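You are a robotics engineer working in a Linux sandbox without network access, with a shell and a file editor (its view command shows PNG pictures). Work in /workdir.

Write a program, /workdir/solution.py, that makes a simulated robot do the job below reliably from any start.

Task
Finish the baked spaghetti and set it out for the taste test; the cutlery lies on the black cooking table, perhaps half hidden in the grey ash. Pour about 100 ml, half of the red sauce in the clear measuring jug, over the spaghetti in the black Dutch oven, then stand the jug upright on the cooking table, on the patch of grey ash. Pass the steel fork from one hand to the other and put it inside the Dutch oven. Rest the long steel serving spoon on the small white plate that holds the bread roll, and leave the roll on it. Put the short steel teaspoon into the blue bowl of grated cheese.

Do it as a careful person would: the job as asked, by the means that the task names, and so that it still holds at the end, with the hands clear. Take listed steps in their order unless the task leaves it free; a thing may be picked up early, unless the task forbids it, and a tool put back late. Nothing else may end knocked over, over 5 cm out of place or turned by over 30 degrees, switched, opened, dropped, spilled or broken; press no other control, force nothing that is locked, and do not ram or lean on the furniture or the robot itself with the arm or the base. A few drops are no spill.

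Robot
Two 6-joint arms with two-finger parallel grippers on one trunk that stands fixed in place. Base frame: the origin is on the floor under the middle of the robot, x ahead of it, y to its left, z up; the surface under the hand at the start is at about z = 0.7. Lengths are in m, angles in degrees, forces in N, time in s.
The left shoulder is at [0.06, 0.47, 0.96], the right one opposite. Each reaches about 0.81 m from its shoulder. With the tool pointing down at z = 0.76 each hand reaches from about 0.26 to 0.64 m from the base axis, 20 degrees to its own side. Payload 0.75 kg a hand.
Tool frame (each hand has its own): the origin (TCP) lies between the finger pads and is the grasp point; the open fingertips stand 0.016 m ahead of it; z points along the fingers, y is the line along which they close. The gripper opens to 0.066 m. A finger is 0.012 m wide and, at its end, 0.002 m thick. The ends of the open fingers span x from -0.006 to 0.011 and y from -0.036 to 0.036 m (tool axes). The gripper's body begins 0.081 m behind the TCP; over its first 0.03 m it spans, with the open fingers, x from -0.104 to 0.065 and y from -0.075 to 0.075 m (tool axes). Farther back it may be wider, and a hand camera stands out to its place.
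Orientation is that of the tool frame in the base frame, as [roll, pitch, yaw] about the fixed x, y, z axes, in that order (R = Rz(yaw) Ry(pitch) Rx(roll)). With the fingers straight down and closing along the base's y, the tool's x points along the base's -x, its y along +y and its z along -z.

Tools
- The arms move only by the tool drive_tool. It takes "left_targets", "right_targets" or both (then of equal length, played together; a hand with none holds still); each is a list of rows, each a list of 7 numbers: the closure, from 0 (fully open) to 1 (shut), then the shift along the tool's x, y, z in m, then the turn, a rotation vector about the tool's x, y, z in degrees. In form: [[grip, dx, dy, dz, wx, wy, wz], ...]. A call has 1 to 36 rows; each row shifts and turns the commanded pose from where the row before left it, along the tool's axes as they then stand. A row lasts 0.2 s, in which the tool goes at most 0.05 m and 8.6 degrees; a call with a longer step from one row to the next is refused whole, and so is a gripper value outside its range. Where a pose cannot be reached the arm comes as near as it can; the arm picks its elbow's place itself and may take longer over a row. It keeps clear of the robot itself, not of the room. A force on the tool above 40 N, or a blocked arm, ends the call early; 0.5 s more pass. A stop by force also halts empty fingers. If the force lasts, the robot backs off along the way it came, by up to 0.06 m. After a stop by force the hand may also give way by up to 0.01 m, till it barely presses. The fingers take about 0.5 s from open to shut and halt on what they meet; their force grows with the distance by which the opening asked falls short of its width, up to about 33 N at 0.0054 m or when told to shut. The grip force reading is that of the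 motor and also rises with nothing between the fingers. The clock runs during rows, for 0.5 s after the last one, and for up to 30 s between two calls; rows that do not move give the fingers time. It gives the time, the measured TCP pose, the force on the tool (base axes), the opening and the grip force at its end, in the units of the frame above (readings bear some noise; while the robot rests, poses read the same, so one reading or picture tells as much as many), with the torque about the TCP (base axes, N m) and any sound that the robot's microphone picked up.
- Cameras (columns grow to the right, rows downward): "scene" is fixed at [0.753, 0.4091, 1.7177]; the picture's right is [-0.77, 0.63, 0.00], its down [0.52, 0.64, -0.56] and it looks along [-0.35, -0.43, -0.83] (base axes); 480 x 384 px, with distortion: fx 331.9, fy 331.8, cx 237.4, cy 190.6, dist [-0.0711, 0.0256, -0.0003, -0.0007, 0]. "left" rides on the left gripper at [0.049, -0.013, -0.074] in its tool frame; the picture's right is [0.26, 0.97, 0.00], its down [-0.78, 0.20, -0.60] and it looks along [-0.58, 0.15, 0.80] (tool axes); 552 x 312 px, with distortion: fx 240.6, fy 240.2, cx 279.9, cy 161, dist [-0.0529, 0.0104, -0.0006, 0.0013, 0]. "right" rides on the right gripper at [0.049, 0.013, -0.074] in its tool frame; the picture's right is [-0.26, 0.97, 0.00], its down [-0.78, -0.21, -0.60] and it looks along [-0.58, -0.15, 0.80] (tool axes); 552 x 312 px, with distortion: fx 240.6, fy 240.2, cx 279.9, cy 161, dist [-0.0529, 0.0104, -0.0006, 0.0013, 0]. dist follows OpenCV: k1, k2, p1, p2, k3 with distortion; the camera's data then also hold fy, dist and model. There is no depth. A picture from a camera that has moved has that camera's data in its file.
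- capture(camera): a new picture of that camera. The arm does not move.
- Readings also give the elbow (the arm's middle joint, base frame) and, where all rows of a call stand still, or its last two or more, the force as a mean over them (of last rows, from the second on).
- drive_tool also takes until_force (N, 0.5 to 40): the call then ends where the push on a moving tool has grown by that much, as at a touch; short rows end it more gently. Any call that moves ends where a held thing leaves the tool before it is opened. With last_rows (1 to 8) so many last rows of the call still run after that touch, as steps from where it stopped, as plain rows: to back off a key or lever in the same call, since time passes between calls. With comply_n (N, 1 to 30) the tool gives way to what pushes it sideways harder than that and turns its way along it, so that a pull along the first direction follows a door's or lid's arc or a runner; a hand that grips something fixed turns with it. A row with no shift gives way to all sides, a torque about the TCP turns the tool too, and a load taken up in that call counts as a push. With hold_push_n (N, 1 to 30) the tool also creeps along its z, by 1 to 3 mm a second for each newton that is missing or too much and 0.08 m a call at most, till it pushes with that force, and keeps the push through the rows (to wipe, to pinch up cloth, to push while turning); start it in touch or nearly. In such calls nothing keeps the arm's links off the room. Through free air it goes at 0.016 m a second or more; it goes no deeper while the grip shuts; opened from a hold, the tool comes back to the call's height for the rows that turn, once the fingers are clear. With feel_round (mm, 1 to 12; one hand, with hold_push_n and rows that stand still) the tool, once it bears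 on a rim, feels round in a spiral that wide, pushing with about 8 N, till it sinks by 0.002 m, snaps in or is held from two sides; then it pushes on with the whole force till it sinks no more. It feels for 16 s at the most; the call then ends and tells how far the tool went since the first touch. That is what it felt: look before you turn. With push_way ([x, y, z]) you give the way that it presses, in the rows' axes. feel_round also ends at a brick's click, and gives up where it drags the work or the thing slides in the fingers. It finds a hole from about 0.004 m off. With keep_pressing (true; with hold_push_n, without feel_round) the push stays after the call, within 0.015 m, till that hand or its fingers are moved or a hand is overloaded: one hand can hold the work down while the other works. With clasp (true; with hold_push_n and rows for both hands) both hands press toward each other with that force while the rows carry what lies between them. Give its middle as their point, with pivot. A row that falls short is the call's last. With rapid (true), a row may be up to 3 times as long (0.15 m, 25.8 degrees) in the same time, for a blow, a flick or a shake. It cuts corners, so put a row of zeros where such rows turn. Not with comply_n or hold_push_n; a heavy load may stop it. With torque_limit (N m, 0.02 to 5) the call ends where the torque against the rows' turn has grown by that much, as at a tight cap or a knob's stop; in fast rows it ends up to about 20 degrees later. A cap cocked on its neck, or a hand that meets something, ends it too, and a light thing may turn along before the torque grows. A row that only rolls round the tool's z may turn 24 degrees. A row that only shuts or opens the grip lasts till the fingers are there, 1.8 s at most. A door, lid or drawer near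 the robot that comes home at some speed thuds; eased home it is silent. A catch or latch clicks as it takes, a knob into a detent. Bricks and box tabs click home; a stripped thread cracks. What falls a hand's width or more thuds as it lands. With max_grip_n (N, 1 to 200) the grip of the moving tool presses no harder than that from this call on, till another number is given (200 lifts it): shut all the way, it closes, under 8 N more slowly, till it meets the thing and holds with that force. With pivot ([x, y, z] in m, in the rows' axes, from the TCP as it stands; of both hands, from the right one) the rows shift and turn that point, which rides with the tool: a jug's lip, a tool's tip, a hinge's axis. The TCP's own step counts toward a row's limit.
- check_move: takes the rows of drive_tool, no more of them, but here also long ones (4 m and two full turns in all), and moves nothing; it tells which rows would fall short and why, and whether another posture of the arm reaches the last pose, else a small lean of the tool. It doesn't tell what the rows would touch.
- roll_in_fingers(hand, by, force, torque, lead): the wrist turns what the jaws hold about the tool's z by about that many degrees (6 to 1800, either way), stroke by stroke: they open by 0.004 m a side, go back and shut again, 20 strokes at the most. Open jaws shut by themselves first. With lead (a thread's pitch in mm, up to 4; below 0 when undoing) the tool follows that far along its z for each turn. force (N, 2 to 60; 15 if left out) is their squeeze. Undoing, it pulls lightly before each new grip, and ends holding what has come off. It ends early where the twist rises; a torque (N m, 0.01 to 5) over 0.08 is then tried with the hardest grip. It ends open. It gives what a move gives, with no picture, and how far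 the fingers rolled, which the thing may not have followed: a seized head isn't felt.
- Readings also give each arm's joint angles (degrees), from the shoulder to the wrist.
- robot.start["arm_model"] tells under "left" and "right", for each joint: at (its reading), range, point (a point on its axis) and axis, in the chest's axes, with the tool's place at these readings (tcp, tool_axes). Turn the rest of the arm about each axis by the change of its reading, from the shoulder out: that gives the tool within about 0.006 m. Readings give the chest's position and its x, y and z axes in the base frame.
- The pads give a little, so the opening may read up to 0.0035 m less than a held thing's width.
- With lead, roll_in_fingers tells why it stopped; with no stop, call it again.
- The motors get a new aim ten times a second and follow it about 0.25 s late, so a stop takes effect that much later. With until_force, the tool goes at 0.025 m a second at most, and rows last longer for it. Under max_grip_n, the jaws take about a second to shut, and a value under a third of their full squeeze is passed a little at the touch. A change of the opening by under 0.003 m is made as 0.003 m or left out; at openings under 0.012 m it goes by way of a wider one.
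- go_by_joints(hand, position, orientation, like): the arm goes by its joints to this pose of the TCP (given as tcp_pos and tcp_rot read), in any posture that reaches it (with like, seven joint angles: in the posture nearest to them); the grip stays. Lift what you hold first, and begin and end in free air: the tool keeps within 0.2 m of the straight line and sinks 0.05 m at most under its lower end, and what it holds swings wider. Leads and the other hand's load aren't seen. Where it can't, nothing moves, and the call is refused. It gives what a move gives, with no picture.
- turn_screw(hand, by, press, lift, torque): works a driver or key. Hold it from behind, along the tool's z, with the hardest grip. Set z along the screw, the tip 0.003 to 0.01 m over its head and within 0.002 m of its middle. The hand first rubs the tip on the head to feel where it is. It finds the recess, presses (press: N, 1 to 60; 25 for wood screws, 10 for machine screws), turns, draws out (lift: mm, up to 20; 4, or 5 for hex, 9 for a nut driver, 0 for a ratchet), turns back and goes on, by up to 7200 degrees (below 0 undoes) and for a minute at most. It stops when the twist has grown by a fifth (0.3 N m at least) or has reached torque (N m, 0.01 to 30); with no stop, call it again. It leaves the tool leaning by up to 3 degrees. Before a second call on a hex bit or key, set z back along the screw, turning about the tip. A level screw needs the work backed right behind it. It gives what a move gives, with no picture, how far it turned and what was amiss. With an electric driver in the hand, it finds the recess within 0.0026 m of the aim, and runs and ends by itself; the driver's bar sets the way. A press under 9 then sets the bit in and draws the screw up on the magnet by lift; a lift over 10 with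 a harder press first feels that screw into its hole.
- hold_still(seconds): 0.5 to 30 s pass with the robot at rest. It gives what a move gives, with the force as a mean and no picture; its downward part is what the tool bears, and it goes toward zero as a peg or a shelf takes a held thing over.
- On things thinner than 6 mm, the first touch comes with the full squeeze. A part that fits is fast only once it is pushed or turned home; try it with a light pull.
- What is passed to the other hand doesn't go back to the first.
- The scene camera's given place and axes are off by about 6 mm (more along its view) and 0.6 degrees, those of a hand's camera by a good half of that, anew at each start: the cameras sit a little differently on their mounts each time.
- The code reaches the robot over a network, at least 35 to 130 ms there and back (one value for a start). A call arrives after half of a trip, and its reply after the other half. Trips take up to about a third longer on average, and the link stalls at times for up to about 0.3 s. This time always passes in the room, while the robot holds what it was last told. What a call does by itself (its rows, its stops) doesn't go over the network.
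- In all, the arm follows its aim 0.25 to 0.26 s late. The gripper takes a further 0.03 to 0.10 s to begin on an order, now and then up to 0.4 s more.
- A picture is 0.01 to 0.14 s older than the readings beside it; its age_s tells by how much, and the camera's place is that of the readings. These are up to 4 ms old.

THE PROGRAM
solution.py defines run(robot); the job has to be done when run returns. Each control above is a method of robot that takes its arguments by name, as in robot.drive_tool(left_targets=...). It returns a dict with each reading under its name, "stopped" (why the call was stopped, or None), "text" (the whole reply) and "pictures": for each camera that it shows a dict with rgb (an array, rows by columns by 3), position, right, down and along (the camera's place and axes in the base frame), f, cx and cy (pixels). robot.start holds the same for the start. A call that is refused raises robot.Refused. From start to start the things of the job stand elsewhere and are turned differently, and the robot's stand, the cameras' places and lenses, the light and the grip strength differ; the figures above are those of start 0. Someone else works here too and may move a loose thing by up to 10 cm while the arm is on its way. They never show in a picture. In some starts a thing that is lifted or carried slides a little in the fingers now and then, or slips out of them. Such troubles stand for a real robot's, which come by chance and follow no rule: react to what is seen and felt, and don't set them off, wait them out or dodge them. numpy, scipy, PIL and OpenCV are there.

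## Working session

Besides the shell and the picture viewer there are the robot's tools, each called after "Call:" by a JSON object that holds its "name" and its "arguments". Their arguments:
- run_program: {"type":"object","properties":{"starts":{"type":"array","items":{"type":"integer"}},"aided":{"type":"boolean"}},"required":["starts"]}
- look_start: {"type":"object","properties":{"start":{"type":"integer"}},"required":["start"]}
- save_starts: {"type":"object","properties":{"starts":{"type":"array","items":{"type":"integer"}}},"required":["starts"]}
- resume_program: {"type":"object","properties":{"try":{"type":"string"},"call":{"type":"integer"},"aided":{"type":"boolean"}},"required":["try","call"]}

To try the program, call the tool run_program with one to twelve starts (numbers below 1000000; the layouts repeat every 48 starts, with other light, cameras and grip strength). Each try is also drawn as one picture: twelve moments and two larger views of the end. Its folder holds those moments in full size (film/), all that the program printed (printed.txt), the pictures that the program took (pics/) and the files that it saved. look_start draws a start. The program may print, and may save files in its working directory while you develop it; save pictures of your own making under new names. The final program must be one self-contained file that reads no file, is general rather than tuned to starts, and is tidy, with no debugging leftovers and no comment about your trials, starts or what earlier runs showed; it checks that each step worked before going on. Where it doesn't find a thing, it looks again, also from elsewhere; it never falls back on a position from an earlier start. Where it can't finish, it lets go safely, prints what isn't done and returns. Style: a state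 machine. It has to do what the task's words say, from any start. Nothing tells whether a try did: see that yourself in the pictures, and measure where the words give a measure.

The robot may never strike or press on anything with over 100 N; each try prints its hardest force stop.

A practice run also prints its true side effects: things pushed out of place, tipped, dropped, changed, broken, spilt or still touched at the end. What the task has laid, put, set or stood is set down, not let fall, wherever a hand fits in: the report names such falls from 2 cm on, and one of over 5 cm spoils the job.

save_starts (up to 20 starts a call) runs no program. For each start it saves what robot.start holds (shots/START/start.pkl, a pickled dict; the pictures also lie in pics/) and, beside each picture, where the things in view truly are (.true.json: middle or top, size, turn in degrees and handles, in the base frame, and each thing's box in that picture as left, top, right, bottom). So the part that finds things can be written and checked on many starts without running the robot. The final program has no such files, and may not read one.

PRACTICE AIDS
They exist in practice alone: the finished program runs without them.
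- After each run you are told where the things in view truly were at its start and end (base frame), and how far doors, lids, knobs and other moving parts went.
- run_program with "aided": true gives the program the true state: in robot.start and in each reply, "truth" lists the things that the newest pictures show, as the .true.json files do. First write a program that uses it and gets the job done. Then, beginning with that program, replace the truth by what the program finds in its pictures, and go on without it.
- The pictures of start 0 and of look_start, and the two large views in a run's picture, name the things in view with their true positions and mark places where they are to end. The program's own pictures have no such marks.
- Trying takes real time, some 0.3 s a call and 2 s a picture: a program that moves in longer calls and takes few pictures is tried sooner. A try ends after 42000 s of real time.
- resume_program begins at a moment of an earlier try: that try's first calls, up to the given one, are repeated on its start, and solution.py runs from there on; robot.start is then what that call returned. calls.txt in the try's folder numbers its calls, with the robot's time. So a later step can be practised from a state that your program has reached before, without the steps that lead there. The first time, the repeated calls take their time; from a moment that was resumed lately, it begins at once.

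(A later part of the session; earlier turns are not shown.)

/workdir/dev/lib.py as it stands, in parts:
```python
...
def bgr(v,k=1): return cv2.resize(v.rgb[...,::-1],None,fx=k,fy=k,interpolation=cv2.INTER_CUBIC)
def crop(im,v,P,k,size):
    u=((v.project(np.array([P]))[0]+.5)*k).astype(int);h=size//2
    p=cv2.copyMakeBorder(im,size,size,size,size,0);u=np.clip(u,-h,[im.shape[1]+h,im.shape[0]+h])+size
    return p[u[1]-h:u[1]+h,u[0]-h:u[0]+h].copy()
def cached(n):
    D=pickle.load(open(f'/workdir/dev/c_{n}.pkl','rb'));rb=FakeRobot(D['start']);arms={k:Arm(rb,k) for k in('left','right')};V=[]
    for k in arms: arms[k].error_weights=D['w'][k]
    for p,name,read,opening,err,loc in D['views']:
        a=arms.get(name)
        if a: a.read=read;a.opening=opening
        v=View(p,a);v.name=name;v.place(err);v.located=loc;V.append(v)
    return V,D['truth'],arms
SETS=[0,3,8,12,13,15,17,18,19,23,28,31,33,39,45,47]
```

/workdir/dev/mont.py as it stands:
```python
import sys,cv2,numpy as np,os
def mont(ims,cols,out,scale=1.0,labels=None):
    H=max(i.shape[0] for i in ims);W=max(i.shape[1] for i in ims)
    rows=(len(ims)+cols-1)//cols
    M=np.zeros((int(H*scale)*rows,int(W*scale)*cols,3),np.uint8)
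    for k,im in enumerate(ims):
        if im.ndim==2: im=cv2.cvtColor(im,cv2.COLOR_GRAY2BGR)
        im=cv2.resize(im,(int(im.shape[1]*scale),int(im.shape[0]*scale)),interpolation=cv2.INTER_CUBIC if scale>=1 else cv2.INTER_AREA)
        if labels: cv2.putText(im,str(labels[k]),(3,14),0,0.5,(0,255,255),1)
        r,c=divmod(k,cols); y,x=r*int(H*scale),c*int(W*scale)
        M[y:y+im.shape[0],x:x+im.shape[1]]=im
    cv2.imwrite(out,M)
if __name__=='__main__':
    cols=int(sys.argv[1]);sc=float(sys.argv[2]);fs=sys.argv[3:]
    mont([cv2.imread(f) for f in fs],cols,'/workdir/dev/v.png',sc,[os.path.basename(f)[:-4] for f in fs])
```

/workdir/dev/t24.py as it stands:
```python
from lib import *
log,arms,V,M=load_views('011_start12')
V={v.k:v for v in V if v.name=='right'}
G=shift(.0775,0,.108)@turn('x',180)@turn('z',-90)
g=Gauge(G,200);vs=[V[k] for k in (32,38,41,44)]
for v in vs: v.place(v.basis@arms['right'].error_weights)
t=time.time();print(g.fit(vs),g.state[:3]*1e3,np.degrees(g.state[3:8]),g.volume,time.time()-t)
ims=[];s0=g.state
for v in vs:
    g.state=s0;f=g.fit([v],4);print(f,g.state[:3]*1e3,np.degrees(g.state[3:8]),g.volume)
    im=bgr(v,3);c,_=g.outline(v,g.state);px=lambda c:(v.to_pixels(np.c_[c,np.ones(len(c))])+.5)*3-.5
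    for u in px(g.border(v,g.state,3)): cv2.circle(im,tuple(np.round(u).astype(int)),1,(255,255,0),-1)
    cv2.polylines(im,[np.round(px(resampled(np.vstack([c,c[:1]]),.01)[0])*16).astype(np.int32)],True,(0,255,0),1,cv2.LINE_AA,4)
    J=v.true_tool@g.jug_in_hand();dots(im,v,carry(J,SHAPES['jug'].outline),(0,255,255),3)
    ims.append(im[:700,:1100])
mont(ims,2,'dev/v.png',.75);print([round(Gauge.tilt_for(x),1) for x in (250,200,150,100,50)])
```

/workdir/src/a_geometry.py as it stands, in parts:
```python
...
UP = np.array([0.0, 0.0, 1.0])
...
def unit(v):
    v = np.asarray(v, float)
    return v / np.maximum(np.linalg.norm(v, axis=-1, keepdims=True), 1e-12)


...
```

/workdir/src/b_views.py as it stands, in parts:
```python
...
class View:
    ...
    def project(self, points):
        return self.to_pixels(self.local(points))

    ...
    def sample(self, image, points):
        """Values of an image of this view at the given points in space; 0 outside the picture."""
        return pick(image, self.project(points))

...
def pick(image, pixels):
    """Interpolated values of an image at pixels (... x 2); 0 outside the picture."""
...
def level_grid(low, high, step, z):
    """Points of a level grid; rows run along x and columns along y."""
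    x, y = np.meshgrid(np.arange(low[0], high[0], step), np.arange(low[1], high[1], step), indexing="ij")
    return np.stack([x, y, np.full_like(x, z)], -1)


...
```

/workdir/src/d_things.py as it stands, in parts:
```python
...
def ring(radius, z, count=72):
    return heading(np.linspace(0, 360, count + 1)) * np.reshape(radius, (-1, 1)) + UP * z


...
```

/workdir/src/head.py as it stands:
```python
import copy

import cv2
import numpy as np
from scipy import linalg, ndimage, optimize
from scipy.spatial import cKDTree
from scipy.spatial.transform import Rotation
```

View /workdir/dev/v.png

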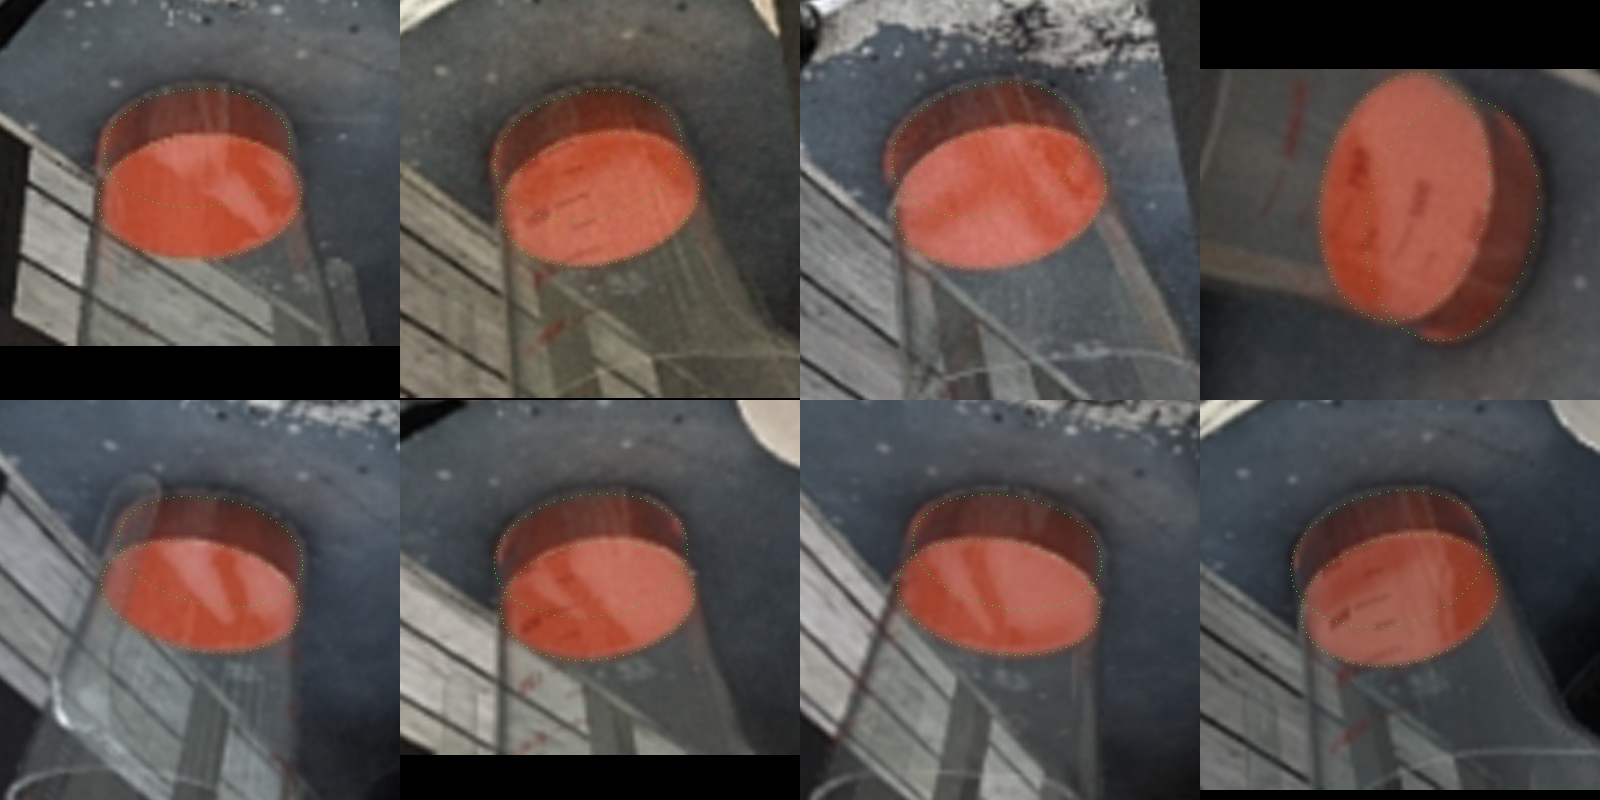

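```bash
cd /workdir && sed -i 's/BOTTOM, RIM, FOOT_RADIUS, FLARE = .*/BOTTOM, RIM, FOOT_RADIUS, FLARE = 0.005, 0.145, 0.0497, 0.0/' src/h_sauce.py && python3 dev/t24.py && sed -i 's/BOTTOM, RIM, FOOT_RADIUS, FLARE = .*/BOTTOM, RIM, FOOT_RADIUS, FLARE = 0.004, 0.145, 0.048, 0.06/' src/h_sauce.py && cp dev/v.png dev/v1.png && python3 dev/t24.py;  sed -i 's/BOTTOM, RIM, FOOT_RADIUS, FLARE = .*/BOTTOM, RIM, FOOT_RADIUS, FLARE = 0.005, 0.145, 0.0497, 0.0/' src/h_sauce.py
```

```text
[76, 316, 356, 216] [ 9.  -1.8 -0.2] [-1.6 -4.8 -0.1 -0.3  3.7] 201.9559286335141 1.0512502193450928
[224] [ 8.7 -2.2 -0.1] [-1.5 -6.4 -0.1 -0.3  1.2] 214.68343154327107
[316] [ 8.8 -2.   0.3] [-2.1 -4.7 -0.1 -0.2  2.8] 205.13219808286638
[344] [ 9.2 -1.5 -0.8] [-1.5 -4.9 -0.1 -0.3  3.6] 200.00176073338721
[276] [ 5.6 -2.1 -0.1] [-1.7 -2.4 -0.1 -0.3 -0.2] 181.91664674330988
[69.3, 72.3, 75.4, 78.9, 83.1]
[76, 264, 336, 184] [ 6.9  5.  -4. ] [ 1.2 -2.7 -0.1  1.6  0.8] 180.73497792382605 1.244739055633545
[244] [ 4.5  4.7 -3.9] [ 1.5 -2.9 -0.1  1.5 -1. ] 204.95730219876853
[296] [ 6.7  4.1 -3.5] [ 0.2 -2.6 -0.1  1.6  0.8] 186.43502649083703
[348] [ 7.1  4.8 -3.8] [ 0.9 -2.9 -0.1  1.5  0.9] 179.3800272564708
[252] [6.7 3.2 2.3] [ 1.6 -2.6 -0.1  1.5  0.8] 201.02591904219278
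[66.7, 69.5, 72.5, 75.9, 79.9]
```

View /workdir/dev/v1.png

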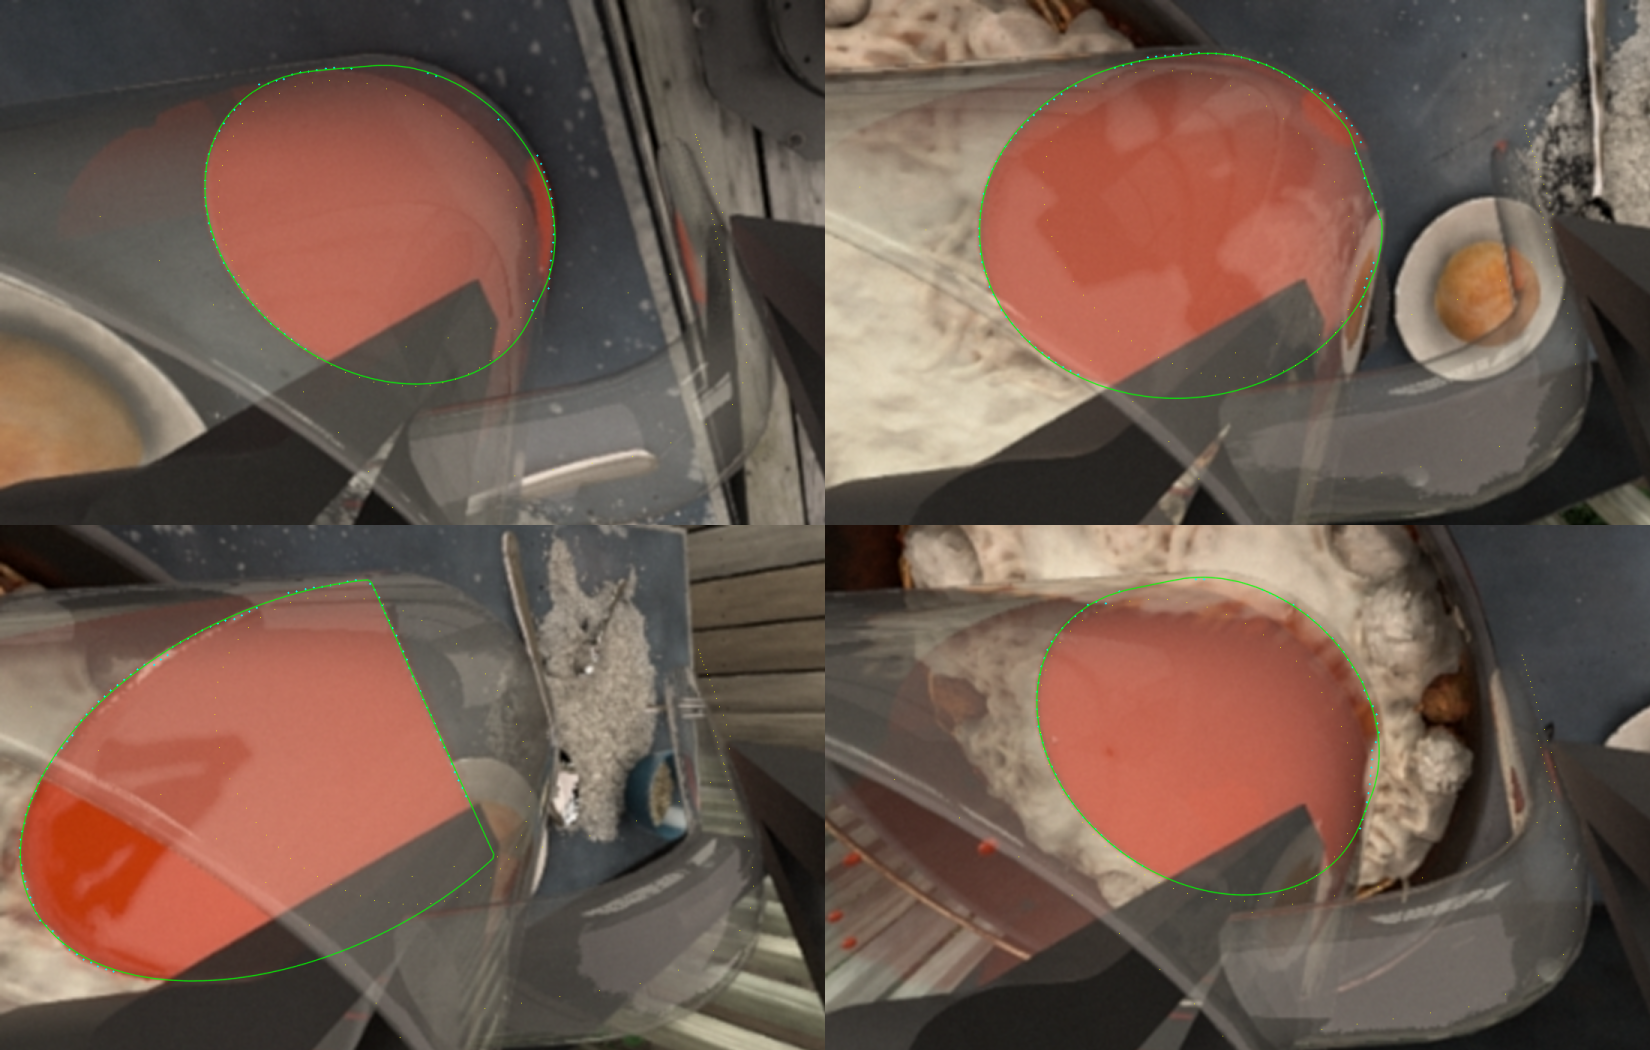

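```bash
cd /workdir; cat > dev/t26.py <<'E'
from lib import *
RD=pickle.load(open('dev/round.pkl','rb'));ims=[]
for n in SETS[:6]:
    V,T,arms=cached(n)
    for k,z,h in(('plate',.025,.1),('bowl',.04,.07)):
        c=RD[n][k][:3,3];H=[v for v in V[2:] if v.located and v.sample(v.open_view,c+ring(h*.8,z,12)).mean()>.95]
        H.sort(key=lambda v:unit(v.eye-c)[2])
        for v in (H[-1],H[0]):
            if v is H[-1]:
                G=level_grid(c[:2]-h,c[:2]+h,h/137,.7+z);im=pick(v.rgb,v.project(G))[...,::-1].copy()
                for r in (.04,.05): cv2.circle(im,(137,137),int(r/h*137),(0,255,0),1)
            else: im=crop(bgr(v,2),v,c+UP*z,2,274)
            ims.append(im)
mont(ims,6,'dev/v.png',labels=[n for n in SETS[:6] for _ in range(4)])
E
python3 dev/t26.py
```

```text
Traceback (most recent call last):
  File "/workdir/dev/t26.py", line 8, in <module>
    for v in (H[-1],H[0]):
              ~^^^^
IndexError: list index out of range
```

View /workdir/dev/v.png

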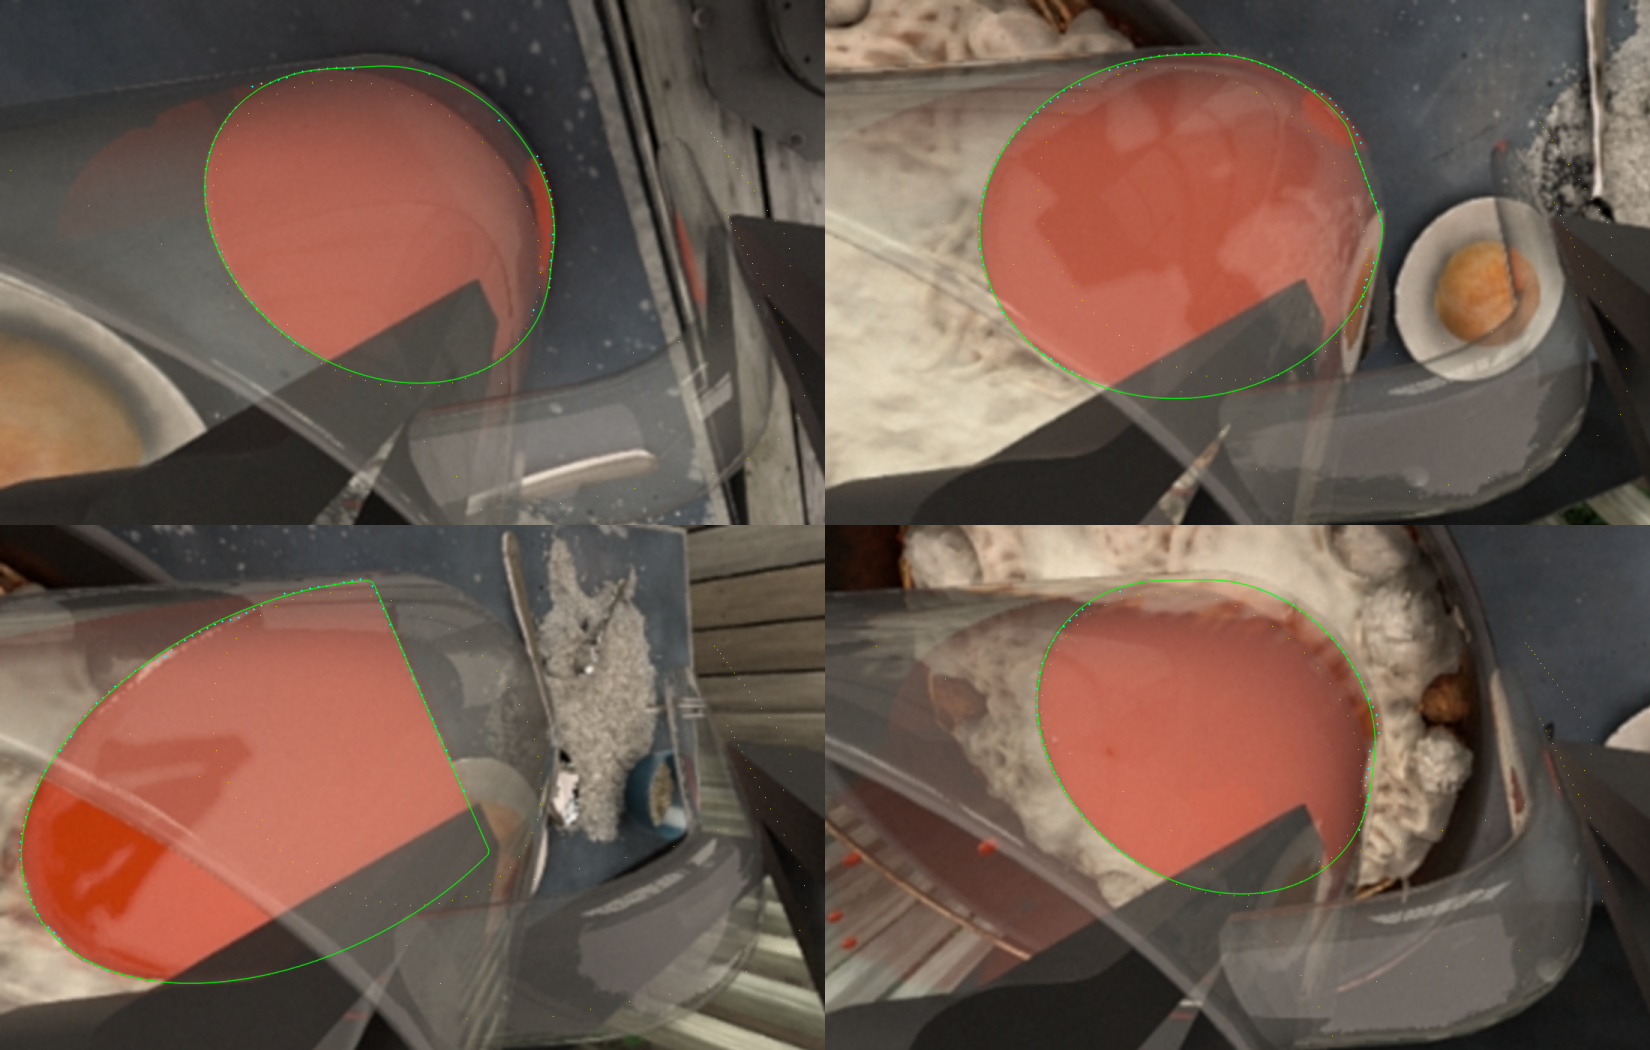

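```bash
cd /workdir && sed -i 's/ring(h\*.8,z,12)).mean()>.95/ring(h*.7,z,12)).mean()>.8/; s/SETS\[:6\]/SETS[1:7]/g' dev/t26.py && python3 dev/t26.py
```

```text
(no output)
```

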